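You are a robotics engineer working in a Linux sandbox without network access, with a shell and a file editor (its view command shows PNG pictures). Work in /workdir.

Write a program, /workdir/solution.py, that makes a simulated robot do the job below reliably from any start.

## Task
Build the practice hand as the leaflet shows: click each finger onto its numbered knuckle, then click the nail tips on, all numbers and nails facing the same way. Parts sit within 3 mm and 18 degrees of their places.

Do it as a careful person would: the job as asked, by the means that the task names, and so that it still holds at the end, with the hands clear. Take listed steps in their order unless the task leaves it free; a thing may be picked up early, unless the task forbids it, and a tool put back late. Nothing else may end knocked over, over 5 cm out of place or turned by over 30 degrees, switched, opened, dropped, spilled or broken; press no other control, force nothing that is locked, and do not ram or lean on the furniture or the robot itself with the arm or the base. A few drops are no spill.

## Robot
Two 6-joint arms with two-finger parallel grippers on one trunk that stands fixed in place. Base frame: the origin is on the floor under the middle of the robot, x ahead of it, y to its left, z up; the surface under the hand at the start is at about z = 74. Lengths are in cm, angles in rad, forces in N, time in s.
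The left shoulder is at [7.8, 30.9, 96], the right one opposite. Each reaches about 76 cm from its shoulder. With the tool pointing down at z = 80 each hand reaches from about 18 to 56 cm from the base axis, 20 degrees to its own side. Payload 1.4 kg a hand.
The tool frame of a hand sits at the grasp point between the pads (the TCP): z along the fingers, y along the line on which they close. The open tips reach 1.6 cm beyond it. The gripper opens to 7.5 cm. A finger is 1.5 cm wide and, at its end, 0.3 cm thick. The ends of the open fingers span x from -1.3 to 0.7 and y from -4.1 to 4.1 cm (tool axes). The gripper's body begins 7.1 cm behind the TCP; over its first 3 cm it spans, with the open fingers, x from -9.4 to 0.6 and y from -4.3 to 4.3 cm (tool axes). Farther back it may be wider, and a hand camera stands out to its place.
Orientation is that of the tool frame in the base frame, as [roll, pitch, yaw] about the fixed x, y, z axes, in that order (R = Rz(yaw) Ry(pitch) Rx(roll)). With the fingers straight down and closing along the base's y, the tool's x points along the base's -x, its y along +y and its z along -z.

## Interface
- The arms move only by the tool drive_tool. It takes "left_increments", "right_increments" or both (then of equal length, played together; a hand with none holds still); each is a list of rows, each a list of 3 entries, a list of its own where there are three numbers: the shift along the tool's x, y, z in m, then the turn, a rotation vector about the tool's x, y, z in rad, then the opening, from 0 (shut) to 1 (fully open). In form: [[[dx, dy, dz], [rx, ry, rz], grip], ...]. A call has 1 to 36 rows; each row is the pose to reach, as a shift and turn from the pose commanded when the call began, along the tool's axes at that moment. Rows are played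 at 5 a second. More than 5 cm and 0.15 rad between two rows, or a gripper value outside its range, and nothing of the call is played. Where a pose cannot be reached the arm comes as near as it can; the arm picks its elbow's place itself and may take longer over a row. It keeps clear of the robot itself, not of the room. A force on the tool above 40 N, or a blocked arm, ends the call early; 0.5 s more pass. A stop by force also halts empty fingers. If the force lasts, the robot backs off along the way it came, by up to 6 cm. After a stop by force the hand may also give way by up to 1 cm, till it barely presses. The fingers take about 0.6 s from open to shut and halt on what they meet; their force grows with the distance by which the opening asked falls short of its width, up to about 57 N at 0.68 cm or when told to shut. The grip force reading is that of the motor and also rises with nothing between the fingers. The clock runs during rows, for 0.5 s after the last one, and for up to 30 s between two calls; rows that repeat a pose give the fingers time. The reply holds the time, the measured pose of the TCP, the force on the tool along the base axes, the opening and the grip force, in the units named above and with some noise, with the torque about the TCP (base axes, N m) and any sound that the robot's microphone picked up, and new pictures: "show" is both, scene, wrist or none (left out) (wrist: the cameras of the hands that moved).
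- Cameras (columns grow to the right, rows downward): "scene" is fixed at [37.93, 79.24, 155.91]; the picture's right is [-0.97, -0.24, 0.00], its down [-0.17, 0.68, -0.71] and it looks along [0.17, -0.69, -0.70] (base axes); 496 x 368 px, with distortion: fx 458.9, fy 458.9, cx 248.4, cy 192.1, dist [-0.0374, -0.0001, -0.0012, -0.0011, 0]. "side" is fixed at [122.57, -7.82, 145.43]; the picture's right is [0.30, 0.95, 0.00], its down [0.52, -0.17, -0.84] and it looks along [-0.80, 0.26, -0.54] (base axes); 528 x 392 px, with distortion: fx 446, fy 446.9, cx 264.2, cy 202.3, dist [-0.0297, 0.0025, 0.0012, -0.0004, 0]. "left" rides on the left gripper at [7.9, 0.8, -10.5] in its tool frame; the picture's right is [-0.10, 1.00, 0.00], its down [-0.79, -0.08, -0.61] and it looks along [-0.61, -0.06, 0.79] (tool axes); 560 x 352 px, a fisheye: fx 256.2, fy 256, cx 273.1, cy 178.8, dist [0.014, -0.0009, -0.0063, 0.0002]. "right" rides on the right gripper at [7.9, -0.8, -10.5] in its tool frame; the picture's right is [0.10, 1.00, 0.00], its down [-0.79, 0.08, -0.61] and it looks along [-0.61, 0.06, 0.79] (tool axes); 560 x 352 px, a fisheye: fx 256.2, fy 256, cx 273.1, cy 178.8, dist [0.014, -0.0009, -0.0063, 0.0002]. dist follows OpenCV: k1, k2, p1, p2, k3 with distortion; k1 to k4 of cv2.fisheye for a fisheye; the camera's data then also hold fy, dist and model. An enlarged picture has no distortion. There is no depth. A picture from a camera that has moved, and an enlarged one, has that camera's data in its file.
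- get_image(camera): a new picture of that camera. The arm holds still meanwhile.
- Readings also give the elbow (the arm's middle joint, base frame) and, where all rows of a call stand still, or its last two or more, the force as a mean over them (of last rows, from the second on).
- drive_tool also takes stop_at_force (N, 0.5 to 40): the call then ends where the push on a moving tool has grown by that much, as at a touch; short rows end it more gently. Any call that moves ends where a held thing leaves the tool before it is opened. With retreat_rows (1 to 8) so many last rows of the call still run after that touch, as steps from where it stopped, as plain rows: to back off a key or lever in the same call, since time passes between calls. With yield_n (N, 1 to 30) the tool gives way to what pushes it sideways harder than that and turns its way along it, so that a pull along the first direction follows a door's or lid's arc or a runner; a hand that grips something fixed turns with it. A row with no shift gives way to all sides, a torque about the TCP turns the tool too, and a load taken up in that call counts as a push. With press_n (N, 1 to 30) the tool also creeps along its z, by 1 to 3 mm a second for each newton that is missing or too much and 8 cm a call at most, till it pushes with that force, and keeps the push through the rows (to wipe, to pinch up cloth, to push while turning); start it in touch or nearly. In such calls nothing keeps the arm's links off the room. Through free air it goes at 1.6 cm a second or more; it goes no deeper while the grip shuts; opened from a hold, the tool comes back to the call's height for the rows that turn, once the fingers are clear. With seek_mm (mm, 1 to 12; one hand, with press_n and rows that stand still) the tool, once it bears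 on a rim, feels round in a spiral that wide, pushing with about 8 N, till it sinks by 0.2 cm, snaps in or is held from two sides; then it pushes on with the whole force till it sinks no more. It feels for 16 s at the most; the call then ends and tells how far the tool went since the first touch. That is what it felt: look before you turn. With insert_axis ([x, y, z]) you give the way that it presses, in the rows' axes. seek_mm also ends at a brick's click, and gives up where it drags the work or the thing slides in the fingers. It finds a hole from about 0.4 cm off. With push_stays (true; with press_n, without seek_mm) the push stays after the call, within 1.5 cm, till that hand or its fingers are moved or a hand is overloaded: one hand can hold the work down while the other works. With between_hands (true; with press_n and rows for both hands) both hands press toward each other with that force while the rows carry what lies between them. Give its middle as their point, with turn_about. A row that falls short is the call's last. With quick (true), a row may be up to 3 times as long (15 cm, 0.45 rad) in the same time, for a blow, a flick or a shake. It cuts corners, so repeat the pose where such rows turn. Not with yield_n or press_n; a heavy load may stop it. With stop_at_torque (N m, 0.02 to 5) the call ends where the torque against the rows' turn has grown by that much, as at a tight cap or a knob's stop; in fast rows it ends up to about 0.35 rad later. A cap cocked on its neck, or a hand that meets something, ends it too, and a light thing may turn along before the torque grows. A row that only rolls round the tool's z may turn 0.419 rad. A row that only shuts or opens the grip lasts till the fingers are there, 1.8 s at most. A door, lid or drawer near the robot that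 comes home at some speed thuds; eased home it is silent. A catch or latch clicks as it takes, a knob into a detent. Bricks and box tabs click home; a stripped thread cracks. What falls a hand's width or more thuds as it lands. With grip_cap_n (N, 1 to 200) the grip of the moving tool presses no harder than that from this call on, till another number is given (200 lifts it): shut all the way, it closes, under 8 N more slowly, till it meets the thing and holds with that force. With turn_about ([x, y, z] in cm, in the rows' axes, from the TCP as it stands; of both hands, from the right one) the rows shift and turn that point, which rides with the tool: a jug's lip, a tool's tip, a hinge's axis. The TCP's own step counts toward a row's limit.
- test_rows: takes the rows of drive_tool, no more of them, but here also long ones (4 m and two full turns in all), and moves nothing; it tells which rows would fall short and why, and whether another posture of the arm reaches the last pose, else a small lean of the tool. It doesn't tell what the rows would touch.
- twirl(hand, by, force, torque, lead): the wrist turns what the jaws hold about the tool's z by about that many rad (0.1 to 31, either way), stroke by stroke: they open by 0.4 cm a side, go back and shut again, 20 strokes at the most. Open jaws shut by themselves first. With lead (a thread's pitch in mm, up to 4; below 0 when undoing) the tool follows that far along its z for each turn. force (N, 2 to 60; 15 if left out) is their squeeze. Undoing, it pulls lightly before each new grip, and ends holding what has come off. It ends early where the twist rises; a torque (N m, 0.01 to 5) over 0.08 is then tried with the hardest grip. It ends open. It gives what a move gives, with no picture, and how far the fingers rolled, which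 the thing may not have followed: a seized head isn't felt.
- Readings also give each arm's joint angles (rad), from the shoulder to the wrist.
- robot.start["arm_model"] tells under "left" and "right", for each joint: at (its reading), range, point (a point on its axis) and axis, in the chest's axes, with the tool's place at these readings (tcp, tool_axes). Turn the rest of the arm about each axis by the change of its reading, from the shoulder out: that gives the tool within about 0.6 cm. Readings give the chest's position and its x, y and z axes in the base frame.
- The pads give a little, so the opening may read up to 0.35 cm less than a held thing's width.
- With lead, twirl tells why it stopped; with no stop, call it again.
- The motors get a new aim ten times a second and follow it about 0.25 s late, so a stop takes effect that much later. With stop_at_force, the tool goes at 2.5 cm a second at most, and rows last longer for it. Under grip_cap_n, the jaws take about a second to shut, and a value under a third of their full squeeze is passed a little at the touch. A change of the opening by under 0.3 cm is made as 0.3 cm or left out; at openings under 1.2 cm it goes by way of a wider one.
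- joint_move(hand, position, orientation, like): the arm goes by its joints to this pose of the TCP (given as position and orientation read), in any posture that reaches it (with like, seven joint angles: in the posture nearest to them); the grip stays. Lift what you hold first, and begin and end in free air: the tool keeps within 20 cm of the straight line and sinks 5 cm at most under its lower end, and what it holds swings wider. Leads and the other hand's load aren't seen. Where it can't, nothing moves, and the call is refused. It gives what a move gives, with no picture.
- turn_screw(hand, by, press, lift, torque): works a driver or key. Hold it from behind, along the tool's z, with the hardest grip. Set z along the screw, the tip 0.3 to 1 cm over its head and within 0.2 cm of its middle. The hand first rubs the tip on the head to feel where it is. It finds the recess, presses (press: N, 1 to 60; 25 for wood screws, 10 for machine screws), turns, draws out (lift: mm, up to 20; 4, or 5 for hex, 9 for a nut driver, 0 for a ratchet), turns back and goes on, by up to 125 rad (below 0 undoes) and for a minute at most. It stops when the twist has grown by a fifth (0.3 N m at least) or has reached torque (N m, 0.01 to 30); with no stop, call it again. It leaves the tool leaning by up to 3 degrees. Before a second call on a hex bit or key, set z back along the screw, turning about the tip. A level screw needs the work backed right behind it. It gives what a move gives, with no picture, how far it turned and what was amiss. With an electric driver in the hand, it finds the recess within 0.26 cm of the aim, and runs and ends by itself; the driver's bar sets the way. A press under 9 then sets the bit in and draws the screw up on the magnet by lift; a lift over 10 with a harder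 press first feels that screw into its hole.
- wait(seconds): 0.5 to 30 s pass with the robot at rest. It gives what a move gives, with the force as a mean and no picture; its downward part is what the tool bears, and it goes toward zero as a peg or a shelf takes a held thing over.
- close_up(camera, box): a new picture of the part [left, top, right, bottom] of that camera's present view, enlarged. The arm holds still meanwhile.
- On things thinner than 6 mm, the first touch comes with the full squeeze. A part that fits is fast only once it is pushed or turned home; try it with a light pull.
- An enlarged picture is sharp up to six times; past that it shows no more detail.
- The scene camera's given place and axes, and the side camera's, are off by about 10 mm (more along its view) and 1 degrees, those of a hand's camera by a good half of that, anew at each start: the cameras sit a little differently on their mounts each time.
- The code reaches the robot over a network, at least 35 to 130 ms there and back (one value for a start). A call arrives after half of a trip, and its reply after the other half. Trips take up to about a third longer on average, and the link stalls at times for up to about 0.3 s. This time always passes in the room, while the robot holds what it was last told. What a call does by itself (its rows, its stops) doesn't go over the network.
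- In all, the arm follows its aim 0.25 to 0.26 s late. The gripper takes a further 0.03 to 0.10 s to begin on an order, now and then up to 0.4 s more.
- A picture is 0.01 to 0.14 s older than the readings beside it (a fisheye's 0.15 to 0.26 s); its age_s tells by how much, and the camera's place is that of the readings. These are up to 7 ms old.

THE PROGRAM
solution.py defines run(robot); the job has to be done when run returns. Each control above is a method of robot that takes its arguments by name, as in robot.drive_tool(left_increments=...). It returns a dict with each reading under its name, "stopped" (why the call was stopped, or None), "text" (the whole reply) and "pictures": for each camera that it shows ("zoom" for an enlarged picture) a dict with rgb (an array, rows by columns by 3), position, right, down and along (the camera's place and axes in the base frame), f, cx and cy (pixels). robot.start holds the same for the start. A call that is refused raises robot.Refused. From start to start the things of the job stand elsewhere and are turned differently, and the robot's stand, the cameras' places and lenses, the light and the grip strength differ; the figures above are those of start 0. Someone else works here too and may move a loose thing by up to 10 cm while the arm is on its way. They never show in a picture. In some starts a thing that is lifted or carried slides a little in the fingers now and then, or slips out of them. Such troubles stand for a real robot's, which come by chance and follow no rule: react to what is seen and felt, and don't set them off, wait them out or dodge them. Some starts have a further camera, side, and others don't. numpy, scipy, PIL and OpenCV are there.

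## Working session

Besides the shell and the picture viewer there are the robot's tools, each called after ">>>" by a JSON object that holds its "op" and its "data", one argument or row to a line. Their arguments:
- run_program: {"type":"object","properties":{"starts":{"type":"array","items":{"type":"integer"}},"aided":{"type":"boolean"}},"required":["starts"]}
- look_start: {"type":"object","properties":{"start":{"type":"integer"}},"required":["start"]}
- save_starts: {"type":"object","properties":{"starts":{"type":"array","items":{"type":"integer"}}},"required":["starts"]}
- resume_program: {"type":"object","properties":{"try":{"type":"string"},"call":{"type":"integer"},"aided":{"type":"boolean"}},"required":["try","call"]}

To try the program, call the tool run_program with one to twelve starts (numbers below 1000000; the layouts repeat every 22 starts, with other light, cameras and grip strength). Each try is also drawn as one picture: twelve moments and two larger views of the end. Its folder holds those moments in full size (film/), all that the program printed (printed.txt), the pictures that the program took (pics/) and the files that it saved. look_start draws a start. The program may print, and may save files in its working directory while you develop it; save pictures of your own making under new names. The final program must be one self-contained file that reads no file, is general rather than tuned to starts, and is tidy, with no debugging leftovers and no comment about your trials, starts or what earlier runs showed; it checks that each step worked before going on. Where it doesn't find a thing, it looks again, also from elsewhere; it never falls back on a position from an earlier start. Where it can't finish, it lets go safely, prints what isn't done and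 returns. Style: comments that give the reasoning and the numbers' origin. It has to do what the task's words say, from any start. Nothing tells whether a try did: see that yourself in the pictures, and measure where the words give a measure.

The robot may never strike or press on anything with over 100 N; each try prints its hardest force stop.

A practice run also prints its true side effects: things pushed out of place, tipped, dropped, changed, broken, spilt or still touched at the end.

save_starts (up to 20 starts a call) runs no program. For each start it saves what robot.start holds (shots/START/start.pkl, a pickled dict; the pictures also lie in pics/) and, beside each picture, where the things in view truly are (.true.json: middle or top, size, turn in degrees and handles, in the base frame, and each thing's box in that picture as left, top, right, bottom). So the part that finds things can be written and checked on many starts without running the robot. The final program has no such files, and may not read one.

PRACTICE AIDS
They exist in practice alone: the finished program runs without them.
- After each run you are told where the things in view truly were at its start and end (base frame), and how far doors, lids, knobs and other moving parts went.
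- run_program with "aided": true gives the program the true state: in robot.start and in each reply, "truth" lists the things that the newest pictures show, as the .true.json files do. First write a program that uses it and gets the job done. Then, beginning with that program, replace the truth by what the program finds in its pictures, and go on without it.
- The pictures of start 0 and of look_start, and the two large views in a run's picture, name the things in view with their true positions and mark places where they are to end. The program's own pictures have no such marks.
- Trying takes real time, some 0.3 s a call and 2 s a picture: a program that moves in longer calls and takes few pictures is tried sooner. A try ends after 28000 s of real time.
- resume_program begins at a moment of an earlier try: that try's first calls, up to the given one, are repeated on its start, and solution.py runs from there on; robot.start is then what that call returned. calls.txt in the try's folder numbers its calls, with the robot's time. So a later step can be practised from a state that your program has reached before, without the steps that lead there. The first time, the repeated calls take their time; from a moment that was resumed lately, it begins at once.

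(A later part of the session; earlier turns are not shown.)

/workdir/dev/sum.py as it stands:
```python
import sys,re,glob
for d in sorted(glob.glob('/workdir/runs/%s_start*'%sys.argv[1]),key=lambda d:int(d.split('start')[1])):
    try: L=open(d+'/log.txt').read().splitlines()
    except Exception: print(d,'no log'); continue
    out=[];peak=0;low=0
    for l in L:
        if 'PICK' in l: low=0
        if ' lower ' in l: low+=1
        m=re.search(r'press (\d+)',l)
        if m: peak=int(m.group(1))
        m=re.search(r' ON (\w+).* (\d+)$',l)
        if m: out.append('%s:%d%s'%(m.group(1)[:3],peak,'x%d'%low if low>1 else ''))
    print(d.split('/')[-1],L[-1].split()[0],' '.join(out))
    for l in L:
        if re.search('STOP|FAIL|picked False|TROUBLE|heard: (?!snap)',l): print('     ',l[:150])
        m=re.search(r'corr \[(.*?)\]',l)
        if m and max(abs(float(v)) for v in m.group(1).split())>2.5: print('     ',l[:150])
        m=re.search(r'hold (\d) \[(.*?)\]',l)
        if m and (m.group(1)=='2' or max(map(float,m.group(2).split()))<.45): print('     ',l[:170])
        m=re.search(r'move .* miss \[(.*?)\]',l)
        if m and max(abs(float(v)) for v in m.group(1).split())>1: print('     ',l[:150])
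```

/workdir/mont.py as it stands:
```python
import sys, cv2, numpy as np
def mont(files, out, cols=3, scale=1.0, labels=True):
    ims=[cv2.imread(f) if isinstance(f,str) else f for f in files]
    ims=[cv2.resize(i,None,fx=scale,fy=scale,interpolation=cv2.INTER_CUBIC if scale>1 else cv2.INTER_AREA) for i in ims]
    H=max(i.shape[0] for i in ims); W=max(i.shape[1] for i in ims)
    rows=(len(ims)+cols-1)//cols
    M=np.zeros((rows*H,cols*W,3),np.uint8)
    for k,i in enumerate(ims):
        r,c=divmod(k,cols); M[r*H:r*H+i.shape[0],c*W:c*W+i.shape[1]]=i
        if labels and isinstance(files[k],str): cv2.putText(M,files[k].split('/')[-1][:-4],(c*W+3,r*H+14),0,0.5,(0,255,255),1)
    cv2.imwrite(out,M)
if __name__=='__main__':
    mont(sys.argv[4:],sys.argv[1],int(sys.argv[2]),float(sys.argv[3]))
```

>>> {"op": "run_program", "data": {
  "starts": [6,27,39,7,8,17,0,12,2,3,4,15]
}}

```text
start 6: the program ran to its end; ended at 481 s after 270 calls; force stops 0; side effects: none; picture: runs/026_start6/film.png
truly, at the start (base frame, cm): practice hand stand middle [51.4, 7.0, 82.5], turned -92.0 degrees; practice thumb middle [45.7, 26.9, 78.4], turned -92.0 degrees; red nail tip middle [49.9, -15.7, 78.0], turned -92.0 degrees; practice index finger middle [45.5, 19.9, 79.1], turned -92.0 degrees; blue nail tip middle [44.7, -5.1, 78.0], turned -92.0 degrees; practice middle finger middle [51.4, 30.2, 79.6], turned -92.0 degrees; yellow nail tip middle [44.2, -19.1, 78.0], turned -92.0 degrees; practice ring finger middle [45.9, 33.9, 79.3], turned -92.0 degrees; green nail tip middle [44.4, -12.1, 78.0], turned -92.0 degrees; practice little finger middle [51.2, 23.2, 78.6], turned -92.0 degrees; purple nail tip middle [50.1, -8.7, 78.0], turned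 -92.0 degrees; nail peg block middle [47.3, -12.2, 75.8], turned -92.0 degrees; scrap tray middle [48.5, -37.5, 75.2], turned -90.0 degrees; finger peg block middle [48.5, 26.8, 76.0], turned -92.0 degrees
truly, at the end (base frame, cm): practice hand stand middle [51.4, 7.0, 82.5], turned -92.0 degrees; practice thumb middle [51.3, 1.3, 86.4], turned -91.0 degrees; red nail tip middle [51.2, 1.3, 89.7], turned -91.0 degrees; practice index finger middle [51.3, 4.5, 91.6], turned -92.0 degrees; blue nail tip middle [51.3, 4.5, 95.6], turned -92.0 degrees; practice middle finger middle [51.4, 6.6, 92.5], turned -92.0 degrees; yellow nail tip middle [51.4, 6.6, 97.0], turned -91.0 degrees; practice ring finger middle [51.5, 8.8, 92.0], turned -92.0 degrees; green nail tip middle [51.5, 8.8, 96.2], turned -91.0 degrees; practice little finger middle [51.5, 10.9, 90.4], turned -89.0 degrees; purple nail tip middle [51.5, 10.9, 93.9], turned -91.0 degrees; scrap tray middle [48.5, -37.5, 75.2], turned -90.0 degrees; finger peg block middle [48.3, 26.9, 76.0], turned -92.0 degrees

start 27: the program ran to its end; ended at 515 s after 304 calls; force stops 0; side effects: none; picture: runs/026_start27/film.png
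truly, at the start (base frame, cm): practice hand stand middle [56.1, 27.3, 82.5], turned -93.0 degrees; practice thumb middle [50.8, 47.3, 78.4], turned -93.0 degrees; red nail tip middle [54.3, 4.6, 78.0], turned -93.0 degrees; practice index finger middle [50.4, 40.3, 79.1], turned -93.0 degrees; blue nail tip middle [49.2, 15.3, 78.0], turned -93.0 degrees; practice middle finger middle [56.5, 50.5, 79.6], turned -93.0 degrees; yellow nail tip middle [48.5, 1.3, 78.0], turned -93.0 degrees; practice ring finger middle [51.1, 54.3, 79.3], turned -93.0 degrees; green nail tip middle [48.9, 8.3, 78.0], turned -93.0 degrees; practice little finger middle [56.2, 43.5, 78.6], turned -93.0 degrees; purple nail tip middle [54.6, 11.6, 78.0], turned -93.0 degrees; nail peg block middle [51.7, 8.2, 75.8], turned -93.0 degrees; practice hand board middle [61.1, 27.8, 74.4], turned -93.0 degrees; scrap tray middle [53.5, -17.5, 75.2], turned -90.0 degrees; finger peg block middle [53.5, 47.1, 76.0], turned -93.0 degrees
truly, at the end (base frame, cm): practice hand stand middle [56.1, 27.3, 82.5], turned -93.0 degrees; practice thumb middle [55.8, 21.6, 86.4], turned -93.0 degrees; red nail tip middle [55.8, 21.6, 89.7], turned -94.0 degrees; practice index finger middle [56.0, 24.8, 91.6], turned -90.0 degrees; blue nail tip middle [55.9, 24.9, 95.7], turned -94.0 degrees; practice middle finger middle [56.1, 26.9, 92.5], turned -88.0 degrees; yellow nail tip middle [56.1, 26.9, 97.0], turned -94.0 degrees; practice ring finger middle [56.2, 29.1, 92.0], turned -93.0 degrees; green nail tip middle [56.1, 29.1, 96.2], turned -92.0 degrees; practice little finger middle [56.3, 31.2, 90.4], turned -92.0 degrees; purple nail tip middle [56.3, 31.2, 93.9], turned -93.0 degrees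; finger peg block middle [53.3, 46.9, 76.0], turned -93.0 degrees

start 39: the program ran to its end; ended at 562 s after 309 calls; force stops 0; side effects: none; picture: runs/026_start39/film.png
truly, at the start (base frame, cm): practice hand stand middle [51.3, 3.5, 82.5], turned -90.0 degrees; practice thumb middle [45.0, 23.3, 78.4], turned -90.0 degrees; red nail tip middle [50.4, -19.2, 78.0], turned -90.0 degrees; practice index finger middle [45.0, 16.3, 79.1], turned -90.0 degrees; blue nail tip middle [44.9, -8.7, 78.0], turned -90.0 degrees; practice middle finger middle [50.6, 26.8, 79.6], turned -90.0 degrees; yellow nail tip middle [44.8, -22.7, 78.0], turned -90.0 degrees; practice ring finger middle [45.1, 30.3, 79.3], turned -90.0 degrees; green nail tip middle [44.8, -15.7, 78.0], turned -90.0 degrees; practice little finger middle [50.6, 19.8, 78.6], turned -90.0 degrees; purple nail tip middle [50.5, -12.2, 78.0], turned -90.0 degrees; nail peg block middle [47.7, -15.7, 75.8], turned -90.0 degrees; scrap tray middle [48.5, -37.5, 75.2], turned -90.0 degrees; finger peg block middle [47.8, 23.3, 76.0], turned -90.0 degrees
truly, at the end (base frame, cm): practice hand stand middle [51.3, 3.6, 82.5], turned -90.0 degrees; practice thumb middle [51.3, -2.1, 86.4], turned -90.0 degrees; red nail tip middle [51.2, -2.1, 89.7], turned -90.0 degrees; practice index finger middle [51.3, 1.1, 91.6], turned -87.0 degrees; blue nail tip middle [51.2, 1.1, 95.6], turned -90.0 degrees; practice middle finger middle [51.3, 3.2, 92.5], turned -92.0 degrees; yellow nail tip middle [51.2, 3.2, 97.0], turned -90.0 degrees; practice ring finger middle [51.3, 5.4, 92.0], turned -96.0 degrees; green nail tip middle [51.3, 5.3, 96.2], turned -89.0 degrees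; practice little finger middle [51.3, 7.5, 90.4], turned -89.0 degrees; purple nail tip middle [51.2, 7.5, 93.9], turned -91.0 degrees; scrap tray middle [48.5, -37.5, 75.2], turned -90.0 degrees; finger peg block middle [47.7, 23.3, 76.0], turned -90.0 degrees

start 7: the program ran to its end; ended at 470 s after 267 calls; force stops 0; side effects: none; picture: runs/026_start7/film.png
truly, at the start (base frame, cm): practice hand stand middle [51.7, 22.0, 82.5], turned -88.0 degrees; practice thumb middle [44.8, 41.5, 78.4], turned -88.0 degrees; red nail tip middle [51.6, -0.8, 78.0], turned -88.0 degrees; practice index finger middle [45.0, 34.5, 79.1], turned -88.0 degrees; blue nail tip middle [45.7, 9.6, 78.0], turned -88.0 degrees; practice middle finger middle [50.3, 45.2, 79.6], turned -88.0 degrees; yellow nail tip middle [46.1, -4.4, 78.0], turned -88.0 degrees; practice ring finger middle [44.6, 48.5, 79.3], turned -88.0 degrees; green nail tip middle [45.9, 2.6, 78.0], turned -88.0 degrees; practice little finger middle [50.5, 38.2, 78.6], turned -88.0 degrees; purple nail tip middle [51.4, 6.2, 78.0], turned -88.0 degrees; nail peg block middle [48.7, 2.6, 75.8], turned -88.0 degrees; scrap tray middle [48.5, -17.5, 75.2], turned -90.0 degrees; finger peg block middle [47.6, 41.6, 76.0], turned -88.0 degrees
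truly, at the end (base frame, cm): practice hand stand middle [51.7, 22.0, 82.5], turned -88.0 degrees; practice thumb middle [51.8, 16.4, 86.4], turned -88.0 degrees; red nail tip middle [51.8, 16.4, 89.7], turned -89.0 degrees; practice index finger middle [51.7, 19.5, 91.6], turned -86.0 degrees; blue nail tip middle [51.7, 19.5, 95.6], turned -89.0 degrees; practice middle finger middle [51.7, 21.7, 92.5], turned -89.0 degrees; yellow nail tip middle [51.6, 21.7, 97.0], turned -89.0 degrees; practice ring finger middle [51.6, 23.8, 92.0], turned -93.0 degrees; green nail tip middle [51.6, 23.8, 96.2], turned -88.0 degrees; practice little finger middle [51.6, 25.9, 90.4], turned -86.0 degrees; purple nail tip middle [51.5, 25.9, 93.9], turned -88.0 degrees; finger peg block middle [47.5, 41.6, 76.0], turned -88.0 degrees

start 8: the program ran to its end; ended at 486 s after 276 calls; force stops 0; side effects: none; picture: runs/026_start8/film.png
truly, at the start (base frame, cm): practice hand stand middle [52.0, 2.7, 82.5], turned -88.0 degrees; practice thumb middle [45.1, 22.2, 78.4], turned -88.0 degrees; red nail tip middle [52.0, -20.1, 78.0], turned -88.0 degrees; practice index finger middle [45.3, 15.3, 79.1], turned -88.0 degrees; blue nail tip middle [46.1, -9.7, 78.0], turned -88.0 degrees; practice middle finger middle [50.6, 25.9, 79.6], turned -88.0 degrees; yellow nail tip middle [46.5, -23.7, 78.0], turned -88.0 degrees; practice ring finger middle [44.9, 29.2, 79.3], turned -88.0 degrees; green nail tip middle [46.3, -16.7, 78.0], turned -88.0 degrees; practice little finger middle [50.8, 18.9, 78.6], turned -88.0 degrees; purple nail tip middle [51.8, -13.1, 78.0], turned -88.0 degrees; nail peg block middle [49.1, -16.6, 75.8], turned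 -88.0 degrees; finger peg block middle [47.9, 22.3, 76.0], turned -88.0 degrees; scrap tray middle [48.5, -37.5, 75.2], turned -90.0 degrees; practice hand board middle [57.0, 3.6, 74.4], turned -88.0 degrees
truly, at the end (base frame, cm): practice hand stand middle [52.0, 2.7, 82.5], turned -88.0 degrees; practice thumb middle [52.2, -2.9, 86.4], turned -88.0 degrees; red nail tip middle [52.2, -2.9, 89.7], turned -88.0 degrees; practice index finger middle [52.1, 0.2, 91.6], turned -84.0 degrees; blue nail tip middle [52.1, 0.2, 95.6], turned -85.0 degrees; practice middle finger middle [52.1, 2.4, 92.5], turned -88.0 degrees; yellow nail tip middle [52.1, 2.4, 97.0], turned -83.0 degrees; practice ring finger middle [52.0, 4.5, 92.0], turned -91.0 degrees; green nail tip middle [52.0, 4.5, 96.2], turned -88.0 degrees; practice little finger middle [51.9, 6.6, 90.4], turned -85.0 degrees; purple nail tip middle [51.9, 6.6, 93.9], turned -87.0 degrees; scrap tray middle [48.5, -37.5, 75.2], turned -90.0 degrees; finger peg block middle [47.9, 22.3, 76.0], turned -88.0 degrees

start 17: the program ran to its end; ended at 502 s after 290 calls; force stops 0; side effects: none; picture: runs/026_start17/film.png
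truly, at the start (base frame, cm): practice hand stand middle [51.3, 3.5, 82.5], turned -90.0 degrees; practice thumb middle [45.0, 23.3, 78.4], turned -90.0 degrees; red nail tip middle [50.4, -19.2, 78.0], turned -90.0 degrees; practice index finger middle [45.0, 16.3, 79.1], turned -90.0 degrees; blue nail tip middle [44.9, -8.7, 78.0], turned -90.0 degrees; practice middle finger middle [50.6, 26.8, 79.6], turned -90.0 degrees; yellow nail tip middle [44.8, -22.7, 78.0], turned -90.0 degrees; practice ring finger middle [45.1, 30.3, 79.3], turned -90.0 degrees; green nail tip middle [44.8, -15.7, 78.0], turned -90.0 degrees; practice little finger middle [50.6, 19.8, 78.6], turned -90.0 degrees; purple nail tip middle [50.5, -12.2, 78.0], turned -90.0 degrees; nail peg block middle [47.7, -15.7, 75.8], turned -90.0 degrees; finger peg block middle [47.8, 23.3, 76.0], turned -90.0 degrees; scrap tray middle [48.5, -37.5, 75.2], turned -90.0 degrees; practice hand board middle [56.3, 4.3, 74.4], turned -90.0 degrees
truly, at the end (base frame, cm): practice hand stand middle [51.3, 3.6, 82.5], turned -90.0 degrees; practice thumb middle [51.3, -2.1, 86.4], turned -90.0 degrees; red nail tip middle [51.2, -2.1, 89.7], turned -90.0 degrees; practice index finger middle [51.3, 1.0, 91.6], turned -87.0 degrees; blue nail tip middle [51.2, 1.1, 95.6], turned -90.0 degrees; practice middle finger middle [51.3, 3.2, 92.5], turned -89.0 degrees; yellow nail tip middle [51.3, 3.2, 97.0], turned -90.0 degrees; practice ring finger middle [51.3, 5.3, 92.0], turned -90.0 degrees; green nail tip middle [51.3, 5.4, 96.2], turned -89.0 degrees; practice little finger middle [51.3, 7.4, 90.4], turned -86.0 degrees; purple nail tip middle [51.3, 7.4, 93.9], turned -90.0 degrees;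 scrap tray middle [48.5, -37.5, 75.2], turned -90.0 degrees; finger peg block middle [47.6, 23.3, 76.0], turned -91.0 degrees

start 0: the program ran to its end; ended at 322 s after 188 calls; force stops 0; side effects: none; picture: runs/026_start0/film.png
truly, at the start (base frame, cm): practice hand stand middle [51.9, 6.1, 82.5], turned -89.0 degrees; practice thumb middle [45.2, 25.7, 78.4], turned -89.0 degrees; red nail tip middle [51.7, -16.7, 78.0], turned -89.0 degrees; practice index finger middle [45.3, 18.7, 79.1], turned -89.0 degrees; blue nail tip middle [45.8, -6.3, 78.0], turned -89.0 degrees; practice middle finger middle [50.7, 29.3, 79.6], turned -89.0 degrees; yellow nail tip middle [46.1, -20.3, 78.0], turned -89.0 degrees; practice ring finger middle [45.0, 32.7, 79.3], turned -89.0 degrees; green nail tip middle [46.0, -13.3, 78.0], turned -89.0 degrees; practice little finger middle [50.8, 22.3, 78.6], turned -89.0 degrees; purple nail tip middle [51.5, -9.7, 78.0], turned -89.0 degrees; scrap tray middle [48.5, -32.5, 75.2], turned -90.0 degrees; nail peg block middle [48.8, -13.2, 75.8], turned -89.0 degrees; finger peg block middle [48.0, 25.8, 76.0], turned -89.0 degrees
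truly, at the end (base frame, cm): practice hand stand middle [51.9, 6.1, 82.5], turned -89.0 degrees; practice thumb middle [52.0, 0.5, 86.4], turned -89.0 degrees; red nail tip middle [52.0, 0.4, 89.7], turned -89.0 degrees; practice index finger middle [52.0, 3.6, 91.6], turned -85.0 degrees; blue nail tip middle [48.6, -6.2, 78.0], turned -88.0 degrees; practice middle finger middle [51.9, 5.8, 92.5], turned -91.0 degrees; yellow nail tip middle [46.1, -20.3, 78.0], turned -89.0 degrees; practice ring finger middle [51.9, 7.9, 92.0], turned -89.0 degrees; green nail tip middle [45.9, -13.3, 78.0], turned -89.0 degrees; practice little finger middle [51.8, 10.0, 90.4], turned -88.0 degrees; purple nail tip middle [51.5, -9.7, 78.0], turned -89.0 degrees; scrap tray middle [48.5, -32.5, 75.2], turned -90.0 degrees; finger peg block middle [47.8, 25.7, 76.0], turned -89.0 degrees
Stopped: the hand stand was not found
Not put on: blue nail tip, purple nail tip, yellow nail tip, green nail tip

start 12: the program ran to its end; ended at 481 s after 278 calls; force stops 0; side effects: none; picture: runs/026_start12/film.png
truly, at the start (base frame, cm): practice hand stand middle [47.3, 8.2, 82.5], turned -89.0 degrees; practice thumb middle [40.8, 27.9, 78.4], turned -89.0 degrees; red nail tip middle [46.7, -14.6, 78.0], turned -89.0 degrees; practice index finger middle [40.9, 20.9, 79.1], turned -89.0 degrees; blue nail tip middle [41.0, -4.1, 78.0], turned -89.0 degrees; practice middle finger middle [46.4, 31.4, 79.6], turned -89.0 degrees; yellow nail tip middle [41.1, -18.1, 78.0], turned -89.0 degrees; practice ring finger middle [40.7, 34.9, 79.3], turned -89.0 degrees; green nail tip middle [41.1, -11.1, 78.0], turned -89.0 degrees; practice little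 finger middle [46.4, 24.4, 78.6], turned -89.0 degrees; purple nail tip middle [46.7, -7.6, 78.0], turned -89.0 degrees; nail peg block middle [43.9, -11.1, 75.8], turned -89.0 degrees; finger peg block middle [43.6, 27.9, 76.0], turned -89.0 degrees; scrap tray middle [43.5, -32.5, 75.2], turned -90.0 degrees; practice hand board middle [52.3, 9.0, 74.4], turned -89.0 degrees
truly, at the end (base frame, cm): practice hand stand middle [47.3, 8.2, 82.5], turned -90.0 degrees; practice thumb middle [47.3, 2.6, 86.4], turned -89.0 degrees; red nail tip middle [47.3, 2.6, 89.7], turned -90.0 degrees; practice index finger middle [47.3, 5.7, 91.6], turned -90.0 degrees; blue nail tip middle [47.3, 5.7, 95.6], turned -88.0 degrees; practice middle finger middle [47.3, 7.9, 92.5], turned -90.0 degrees; yellow nail tip middle [47.3, 7.9, 97.1], turned -89.0 degrees; practice ring finger middle [47.3, 10.0, 92.0], turned -93.0 degrees; green nail tip middle [47.3, 10.0, 96.2], turned -89.0 degrees; practice little finger middle [47.3, 12.1, 90.4], turned -88.0 degrees; purple nail tip middle [47.2, 12.1, 93.9], turned -89.0 degrees; scrap tray middle [43.5, -32.5, 75.2], turned -90.0 degrees; finger peg block middle [43.5, 27.9, 76.0], turned -89.0 degrees

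start 2: the program ran to its end; ended at 548 s after 321 calls; force stops 0; side effects: none; picture: runs/026_start2/film.png
truly, at the start (base frame, cm): practice hand stand middle [51.1, 10.6, 82.5], turned -92.0 degrees; practice thumb middle [45.4, 30.6, 78.4], turned -92.0 degrees; red nail tip middle [49.6, -12.1, 78.0], turned -92.0 degrees; practice index finger middle [45.2, 23.6, 79.1], turned -92.0 degrees; blue nail tip middle [44.3, -1.4, 78.0], turned -92.0 degrees; practice middle finger middle [51.1, 33.9, 79.6], turned -92.0 degrees; yellow nail tip middle [43.8, -15.4, 78.0], turned -92.0 degrees; practice ring finger middle [45.7, 37.6, 79.3], turned -92.0 degrees; green nail tip middle [44.1, -8.4, 78.0], turned -92.0 degrees; practice little finger middle [50.9, 26.9, 78.6], turned -92.0 degrees; purple nail tip middle [49.8, -5.1, 78.0], turned -92.0 degrees; nail peg block middle [46.9, -8.5, 75.8], turned -92.0 degrees; finger peg block middle [48.2, 30.5, 76.0], turned -92.0 degrees; scrap tray middle [48.5, -32.5, 75.2], turned -90.0 degrees; practice hand board middle [56.1, 11.2, 74.4], turned -92.0 degrees
truly, at the end (base frame, cm): practice hand stand middle [51.1, 10.6, 82.5], turned -92.0 degrees; practice thumb middle [50.9, 5.0, 86.4], turned -91.0 degrees; red nail tip middle [50.8, 5.0, 89.7], turned -90.0 degrees; practice index finger middle [51.0, 8.1, 91.6], turned -92.0 degrees; blue nail tip middle [50.9, 8.1, 95.6], turned -93.0 degrees; practice middle finger middle [51.1, 10.3, 92.5], turned -94.0 degrees; yellow nail tip middle [51.1, 10.3, 97.0], turned -93.0 degrees; practice ring finger middle [51.1, 12.4, 92.0], turned -98.0 degrees; green nail tip middle [51.1, 12.4, 96.2], turned -91.0 degrees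; practice little finger middle [51.2, 14.5, 90.4], turned -90.0 degrees; purple nail tip middle [51.2, 14.5, 93.9], turned -92.0 degrees; scrap tray middle [48.5, -32.5, 75.2], turned -90.0 degrees; finger peg block middle [48.1, 30.5, 76.0], turned -92.0 degrees
STOPPED 216.8 stopped in row 9 (left hand): the arm was blocked; the commanded pose is now the measured one

start 3: the program ran to its end; ended at 462 s after 267 calls; force stops 0; side effects: none; picture: runs/026_start3/film.png
truly, at the start (base frame, cm): practice hand stand middle [52.0, 14.2, 82.5], turned -89.0 degrees; practice thumb middle [45.4, 33.8, 78.4], turned -89.0 degrees; red nail tip middle [51.6, -8.6, 78.0], turned -89.0 degrees; practice index finger middle [45.5, 26.8, 79.1], turned -89.0 degrees; blue nail tip middle [45.9, 1.8, 78.0], turned -89.0 degrees; practice middle finger middle [50.9, 37.4, 79.6], turned -89.0 degrees; yellow nail tip middle [46.1, -12.2, 78.0], turned -89.0 degrees; practice ring finger middle [45.2, 40.8, 79.3], turned -89.0 degrees; green nail tip middle [46.0, -5.2, 78.0], turned -89.0 degrees; practice little finger middle [51.0, 30.4, 78.6], turned -89.0 degrees; purple nail tip middle [51.5, -1.6, 78.0], turned -89.0 degrees; nail peg block middle [48.8, -5.1, 75.8], turned -89.0 degrees; scrap tray middle [48.5, -27.5, 75.2], turned -90.0 degrees; finger peg block middle [48.2, 33.9, 76.0], turned -89.0 degrees
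truly, at the end (base frame, cm): practice hand stand middle [52.0, 14.2, 82.5], turned -89.0 degrees; practice thumb middle [52.1, 8.6, 86.4], turned -89.0 degrees; red nail tip middle [52.1, 8.6, 89.7], turned -89.0 degrees; practice index finger middle [52.1, 11.7, 91.6], turned -87.0 degrees; blue nail tip middle [52.0, 11.7, 95.6], turned -89.0 degrees; practice middle finger middle [52.0, 13.9, 92.5], turned -91.0 degrees; yellow nail tip middle [52.0, 13.9, 97.0], turned -90.0 degrees; practice ring finger middle [52.0, 16.0, 92.0], turned -94.0 degrees; green nail tip middle [52.0, 16.0, 96.2], turned -88.0 degrees; practice little finger middle [51.9, 18.1, 90.4], turned -86.0 degrees; purple nail tip middle [51.9, 18.1, 93.9], turned -89.0 degrees; finger peg block middle [48.1, 33.9, 76.0], turned -89.0 degrees; scrap tray middle [48.5, -27.5, 75.2], turned -90.0 degrees

start 4: the program ran to its end; ended at 488 s after 277 calls; force stops 0; side effects: none; picture: runs/026_start4/film.png
truly, at the start (base frame, cm): practice hand stand middle [51.3, 16.9, 82.5], turned -92.0 degrees; practice thumb middle [45.6, 36.8, 78.4], turned -92.0 degrees; red nail tip middle [49.9, -5.8, 78.0], turned -92.0 degrees; practice index finger middle [45.4, 29.8, 79.1], turned -92.0 degrees; blue nail tip middle [44.6, 4.8, 78.0], turned -92.0 degrees; practice middle finger middle [51.4, 40.1, 79.6], turned -92.0 degrees; yellow nail tip middle [44.2, -9.2, 78.0], turned -92.0 degrees; practice ring finger middle [45.9, 43.8, 79.3], turned -92.0 degrees; green nail tip middle [44.4, -2.2, 78.0], turned -92.0 degrees; practice little finger middle [51.1, 33.1, 78.6], turned -92.0 degrees; purple nail tip middle [50.1, 1.2, 78.0], turned -92.0 degrees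; finger peg block middle [48.4, 36.7, 76.0], turned -92.0 degrees; scrap tray middle [48.5, -22.5, 75.2], turned -90.0 degrees
truly, at the end (base frame, cm): practice hand stand middle [51.3, 16.9, 82.5], turned -92.0 degrees; practice thumb middle [51.1, 11.2, 86.4], turned -92.0 degrees; red nail tip middle [51.1, 11.3, 89.7], turned -92.0 degrees; practice index finger middle [51.2, 14.4, 91.6], turned -89.0 degrees; blue nail tip middle [51.2, 14.4, 95.6], turned -92.0 degrees; practice middle finger middle [51.3, 16.5, 92.5], turned -92.0 degrees; yellow nail tip middle [51.3, 16.6, 97.0], turned -96.0 degrees; practice ring finger middle [51.4, 18.7, 92.0], turned -93.0 degrees; green nail tip middle [51.4, 18.7, 96.2], turned -91.0 degrees; practice little finger middle [51.5, 20.8, 90.4], turned -91.0 degrees; purple nail tip middle [51.4, 20.8, 93.9], turned -91.0 degrees; finger peg block middle [48.3, 36.7, 76.0], turned -92.0 degrees

start 15: the program ran to its end; ended at 516 s after 291 calls; force stops 0; side effects: none; picture: runs/026_start15/film.png
truly, at the start (base frame, cm): practice hand stand middle [46.4, 11.2, 82.5], turned -91.0 degrees; practice thumb middle [40.4, 31.0, 78.4], turned -91.0 degrees; red nail tip middle [45.3, -11.6, 78.0], turned -91.0 degrees; practice index finger middle [40.3, 24.0, 79.1], turned -91.0 degrees; blue nail tip middle [39.9, -1.0, 78.0], turned -91.0 degrees; practice middle finger middle [46.0, 34.4, 79.6], turned -91.0 degrees; yellow nail tip middle [39.7, -15.0, 78.0], turned -91.0 degrees; practice ring finger middle [40.5, 38.0, 79.3], turned -91.0 degrees; green nail tip middle [39.8, -8.0, 78.0], turned -91.0 degrees; practice little finger middle [45.9, 27.4, 78.6], turned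 -91.0 degrees; purple nail tip middle [45.4, -4.6, 78.0], turned -91.0 degrees; nail peg block middle [42.6, -8.1, 75.8], turned -91.0 degrees; finger peg block middle [43.2, 30.9, 76.0], turned -91.0 degrees; scrap tray middle [43.5, -32.5, 75.2], turned -90.0 degrees; practice hand board middle [51.4, 11.8, 74.4], turned -91.0 degrees
truly, at the end (base frame, cm): practice hand stand middle [46.4, 11.2, 82.5], turned -91.0 degrees; practice thumb middle [46.3, 5.5, 86.4], turned -93.0 degrees; red nail tip middle [46.3, 5.5, 89.7], turned -91.0 degrees; practice index finger middle [46.4, 8.7, 91.6], turned -91.0 degrees; blue nail tip middle [46.3, 8.7, 95.6], turned -90.0 degrees; practice middle finger middle [46.4, 10.8, 92.5], turned -91.0 degrees; yellow nail tip middle [46.4, 10.8, 97.0], turned -93.0 degrees; practice ring finger middle [46.4, 13.0, 92.0], turned -91.0 degrees; green nail tip middle [46.4, 13.0, 96.2], turned -90.0 degrees; practice little finger middle [46.5, 15.1, 90.4], turned -90.0 degrees; purple nail tip middle [46.4, 15.0, 93.9], turned -90.0 degrees; finger peg block middle [43.1, 30.9, 76.0], turned -91.0 degrees; scrap tray middle [43.5, -32.5, 75.2], turned -90.0 degrees
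```

```bash
cd /workdir && python3 dev/sum.py 026 && grep -h shown runs/026_start*/log.txt | awk '{print $5,$(NF-1),$NF}' | sort | awk '{a[$1]=a[$1]" "$2$3} END{for(k in a)print k,a[k]}'
```

```text
026_start0 322.1 thu:16 ind:22 lit:22 mid:16 rin:22 red:13
       283.5  524  16 #172  look 0 {'reach': 40} q 0.48 corr [0. 0. 0.] FAIL
       294.8  548  18 #177  look 0 {'reach': 40} q 0.41 corr [0. 0. 0.] FAIL
       300.2  561  20 locate FAIL 0 [0.59, 0.57, 0.56, 0.44, 0.44, 0.32] [69.6 32.   0.3] 74.75511743418132
       304.3  569  21 locate FAIL 0 [0.52, 0.45, 0.38, 0.37, 0.31] [50.   7.6  0.3] 74.75511743418132
026_start2 547.5 thu:22 ind:16 lit:22 mid:22 rin:22x3 red:13 blu:22 pur:16 yel:22 gre:13
       216.8  427  12 #130 STOPPED stopped in row 9 (left hand): the arm was blocked; the commanded pose is now the measured one
026_start3 462.4 thu:22 ind:16 lit:22 mid:16 rin:22 red:22 blu:22 pur:22 yel:16 gre:22
026_start4 488.4 thu:27 ind:27 lit:16 mid:22 rin:16 red:22 blu:22 pur:22 yel:22 gre:27
026_start6 481.4 thu:22 ind:22 lit:27 mid:16 rin:16 red:22 blu:13 pur:22 yel:16 gre:16
       233.7  440  13 #138  look 2 {'reach': 40} q 0.32 corr [0. 0. 0.] FAIL
026_start7 470.0 thu:22 ind:27 lit:22 mid:22 rin:22 red:22 blu:22 pur:22 yel:22 gre:22
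026_start8 486.4 thu:22 ind:27 lit:22 mid:22 rin:22 red:22 blu:13 pur:16 yel:27 gre:16
026_start12 481.1 thu:22 ind:16 lit:27 mid:16 rin:22 red:22 blu:13 pur:22 yel:16 gre:22
026_start15 515.7 thu:16 ind:22 lit:22 mid:22 rin:22 red:22 blu:22 pur:27 yel:22 gre:22
026_start17 502.1 thu:27 ind:16 lit:22 mid:16 rin:22 red:22 blu:13 pur:27 yel:22 gre:22
026_start27 514.7 thu:27 ind:27 lit:22 mid:27 rin:16 red:22 blu:22 pur:22 yel:13 gre:16
       166.9  323   8 closed FAIL left 1.62 [0.12 0.39]
026_start39 562.2 thu:22 ind:22 lit:22 mid:16 rin:22 red:22 blu:22 pur:22 yel:27 gre:16x3
       469.7  894  23 closed FAIL left 1.59 [0.29 0.25]
       484.3  921  24      hold 2 [0.21 0.4  0.7 ] [-0.06  0.11  0.27] [-3.5  2.7] loose [-0.06  0.11  0.27] [-3.5  2.7] BASE [-2.76 -0.14  2.48] [-4.2  1.9 -0.2]
purple  [0.480.38] [0.590.42] [0.630.37] [0.650.39] [0.660.38] [0.670.37] [0.680.37] [0.70.38] [0.710.41] [0.730.38] [0.780.38]
little  [0.720.39] [0.720.41] [0.720.43] [0.730.41] [0.730.43] [0.730.44] [0.750.43] [0.750.43] [0.750.44] [0.750.44] [0.760.43] [0.770.47]
red  0.5] [0.670.33] [0.690.35] [0.740.44] [0.750.35] [0.770.41] [0.790.49] [0.80.47] [0.810.47] [0.840.47] [0.840.48] [0.860.46]
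yellow  0.3] [0.50.41] [0.50.46] [0.60.38] [0.60.39] [0.630.41] [0.640.48] [0.650.45] [0.660.43] [0.760.47] [0.780.48]
ring  0.5] [0.720.43] [0.720.43] [0.730.47] [0.740.45] [0.750.46] [0.760.47] [0.760.48] [0.770.47] [0.770.49] [0.770.49] [0.780.48]
thumb  [0.770.38] [0.780.37] [0.790.35] [0.790.36] [0.790.38] [0.80.38] [0.810.38] [0.820.36] [0.820.37] [0.830.36] [0.830.37] [0.840.37]
middle  0.5] [0.730.49] [0.740.52] [0.760.51] [0.780.54] [0.780.54] [0.790.53] [0.80.51] [0.80.52] [0.810.55] [0.820.54] [0.820.54]
index  0.6] 0.6] [0.780.56] [0.780.58] [0.780.61] [0.790.54] [0.80.61] [0.80.61] [0.820.64] [0.830.55] [0.830.58] [0.830.59]
green  [0.620.39] [0.660.39] [0.670.44] [0.680.39] [0.70.38] [0.710.41] [0.730.38] [0.730.43] [0.760.41] [0.780.41] [0.840.44]
blue  0.2] [0.560.39] [0.60.4] [0.680.38] [0.710.32] [0.740.34] [0.750.46] [0.770.46] [0.780.48] [0.790.48] [0.810.44]
```

```bash
cd /workdir && tail -50 runs/026_start0/log.txt | cut -c1-190; ls runs/026_start0 | tail -30
```

```text
 232.0  414  13 #140   move right 2 to [ 50.83 -16.78  78.08] miss [-0.2   0.2  -0.11] [-0.3  0.3 -0.3]
 232.0  416  13 #141  look 2 {} q 0.66 corr [ 0.05 -0.22 -0.04] 
 235.7  420  13    trim True 3 [-0.15 -0.02 -0.14] -> [0.07 0.06 0.04] [[-5.0, 5.0], [-18.0, 18.0], [-14.0, 12.0]]
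 237.7  427  13 #146  look 2 {} q 0.66 corr [0.02 0.   0.01] 
 237.7  427  13 closed True right 1.51 [0.13 0.07]
 240.0  431  13 #147   move right 1 to [ 51.03 -16.68  80.15] miss [-0.15 -0.04 -0.2 ] [-0.   0.4  0. ]
 244.0  440  14 #148   move right 5 to [48.34  0.41 91.55] miss [-0.08 -0.17 -0.25] [-0.1  0.3 -0. ]
 244.0  442  14 #149  look 0 {'reach': 40} q 0.60 corr [-0.15  0.11  0.01] 
 244.0  445  14 #150  look 0 {'reach': 16, 'half': 95} q 0.65 corr [-0.01 -0.02 -0.03] 
 244.0  445  14      hold 0 [0.76 0.82 0.82] [0.03 0.06 0.02] [0.  0.2] loose [ 0.08  0.09 -0.02] [-0.5  2.9] BASE [-3.21 -0.03  1.56] [-0.4  0.2 -0.3]
 247.0  452  14 #151   move right 2 to [51.35  0.49 91.32] miss [-0.21  0.24 -0.03] [-0.1  0.1 -0.2]
 247.0  453  14 #152  look 0 {'reach': 16, 'half': 95} q 0.66 corr [ 0.11 -0.23 -0.03] 
 247.0  453  14      hold 0 [0.76 0.79 0.8 ] [0.03 0.05 0.02] [-0.   0.2] loose [ 0.14  0.11 -0.  ] [0.3 1.1] BASE [-0.1   0.01  1.54] [-0.1  0.1 -0.3]
 249.8  461  14    trim True 2 [-0.1   0.01  0.74] -> [0.01 0.05 0.41] [[-5.0, 5.0], [-18.0, 16.0], [-10.0, 11.0]]
 249.8  461  14 lined True [0. 0.] [0.01 0.05 1.21]
 251.3  465  14 #155    lower 0.71 base [ 0.02 -0.02  0.74] [-2.3, -2.4, 0.8]
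 254.3  474  15 #156    press 6.0 base [0.03 0.04 0.57] [0.7, 0.5, 5.9]
 257.3  482  15 #157    press 9.0 base [0.03 0.04 0.45] [-0.1, 1.3, 6.2]
 260.4  491  15 #158 heard: snap
 260.4  491  15 #158    press 13.0 base [ 0.01  0.04 -0.02] [-2.5, -1.4, 5.4]
 260.4  491  15 ON red nail tip 11
 266.9  498  15 #161   move right 2 to [47.47  0.35 93.96] miss [ 0.3  -0.25 -0.21] [ 0.1 -0.1  0.2]
 266.9  500  15 #162  look 0 {'reach': 16, 'half': 95} q 0.66 corr [-0.24  0.27  0.03] 
 266.9  500  15 shown red nail tip [0.74 0.44]
 266.9  500  15 PICK blue nail tip
 271.4  503  15 #163   move right 5 to [45.32 -6.85 82.86] miss [-0.49  0.08 -0.6 ] [-0.7  0.9  0.4]
 271.4  505  15 #164  look 2 {'reach': 40} q 0.64 corr [-0.09 -0.29  0.1 ] 
 273.8  507  15 #165   move right 2 to [45.25 -6.69 78.05] miss [-0.   -0.27 -0.01] [0.2 0.2 0.3]
 273.8  508  15 #166  look 2 {} q 0.63 corr [-0.13  0.14 -0.08] 
 275.2  509  15    trim True 1 [-0.13 -0.13 -0.1 ] -> [-0.06 -0.06 -0.05] [[-5.0, 5.0], [-18.0, 16.0], [-11.0, 11.0]]
 277.3  513  15 #169  look 2 {} q 0.66 corr [ 0.01 -0.04  0.06] 
 277.3  513  15 closed True right 1.58 [-0.13  0.  ]
 279.9  516  15 #170   move right 1 to [45.23 -6.75 80.06] miss [0.09 0.03 0.18] [ 0.1 -0.1 -0.1]
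 283.5  522  15 #171   move right 5 to [48.57  2.78 97.36] miss [-0.14 -0.04 -0.19] [-0.1  0.6  0.4]
 283.5  524  16 #172  look 0 {'reach': 40} q 0.48 corr [0. 0. 0.] FAIL
 285.5  528  16 #173   move right 1 to [ 48.43   2.75 103.  ] miss [-0.03 -0.02  0.26] [ 0.1 -0.3 -0.2]
 288.5  532  16 #174   move right 1 to [ 34.  -6. 103.] miss [-0.07 -0.15  0.  ] [-0.2  0.4 -0.2]
 288.5  536  18 LOCATED 0 [0.62, 0.62, 0.62, 0.54, 0.51, 0.33] [51.12  7.87  0.17] 74.75511743418132
 294.8  546  18 #176   move right 5 to [48.29  3.09 97.36] miss [-0.26  0.07  0.02] [-0.1  0.2 -0.1]
 294.8  548  18 #177  look 0 {'reach': 40} q 0.41 corr [0. 0. 0.] FAIL
 296.8  553  18 #178   move right 1 to [ 48.03   3.15 103.  ] miss [ 0.03 -0.    0.21] [ 0.1 -0.1 -0.1]
 300.2  558  18 #179   move right 1 to [ 34.  -6. 103.] miss [-0.   -0.24 -0.08] [0.1 0.3 0.3]
 300.2  561  20 locate FAIL 0 [0.59, 0.57, 0.56, 0.44, 0.44, 0.32] [69.6 32.   0.3] 74.75511743418132
 304.3  567  20 #181   move right 1 to [ 40.   0. 105.] miss [ 0.15  0.15 -0.07] [-0.2 -0.  -0.1]
 304.3  569  21 locate FAIL 0 [0.52, 0.45, 0.38, 0.37, 0.31] [50.   7.6  0.3] 74.75511743418132
 309.1  576  21 #183   move right 5 to [48.03 -6.68 83.06] miss [-0.35  0.12 -0.3 ] [-0.4  0.7  0. ]
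 309.1  578  21 #184  look 2 {'reach': 40} q 0.73 corr [ 0.18 -0.21 -0.15] 
 312.0  583  21 #185   move right 2 to [47.99 -6.7  77.75] miss [0.04 0.12 0.27] [ 0.2 -0.6 -0.2]
 317.1  587  21 #187   move right 1 to [ 48.03  -6.58 103.  ] miss [-0.14 -0.16 -0.05] [-0.   0.2  0.1]
 322.1  590  21 #188   move right 1 to [ 26. -48. 103.] miss [-0.15  0.11 -0.21] [-0.5  0.4  0.1]
v073_hold.jpg
v075_hold.jpg
v084_look.jpg
v086_look.jpg
v088_look.jpg
v095_look.jpg
v098_look.jpg
v099_hold.jpg
v101_hold.jpg
v109_look.jpg
v111_look.jpg
v113_look.jpg
v115_look.jpg
v118_look.jpg
v119_hold.jpg
v121_hold.jpg
v133_look.jpg
v139_look.jpg
v141_look.jpg
v146_look.jpg
v149_look.jpg
v150_hold.jpg
v152_hold.jpg
v162_look.jpg
v164_look.jpg
v166_look.jpg
v169_look.jpg
v172_look.jpg
v177_look.jpg
v184_look.jpg
```

```bash
cd /workdir && mkdir -p pics && python3 mont.py pics/a.png 2 1.4 runs/026_start0/v149_look.jpg runs/026_start0/v172_look.jpg runs/026_start0/v177_look.jpg runs/026_start6/v138_look.jpg; ls runs/026_start0/pics | tail -12; grep -h "look 0 {'reach': 40}" runs/026_start0/log.txt | cut -c1-100
```

```text
205_right.json
205_right.png
209_right.json
209_right.png
211_right.json
211_right.png
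214_right.json
214_right.png
217_right.json
217_right.png
219_right.json
219_right.png
  33.4   45   4 #21  look 0 {'reach': 40} q 0.73 corr [-0.    0.16 -0.18] 
  72.0  128   5 #47  look 0 {'reach': 40} q 0.69 corr [-0.23 -0.04 -0.13] 
 112.3  206   7 #72  look 0 {'reach': 40} q 0.69 corr [-0.02  0.16 -0.13] 
 154.4  286   9 #98  look 0 {'reach': 40} q 0.70 corr [ 0.04  0.11 -0.18] 
 188.2  353  10 #118  look 0 {'reach': 40} q 0.67 corr [ 0.01 -0.   -0.15] 
 244.0  442  14 #149  look 0 {'reach': 40} q 0.60 corr [-0.15  0.11  0.01] 
 283.5  524  16 #172  look 0 {'reach': 40} q 0.48 corr [0. 0. 0.] FAIL
 294.8  548  18 #177  look 0 {'reach': 40} q 0.41 corr [0. 0. 0.] FAIL
```

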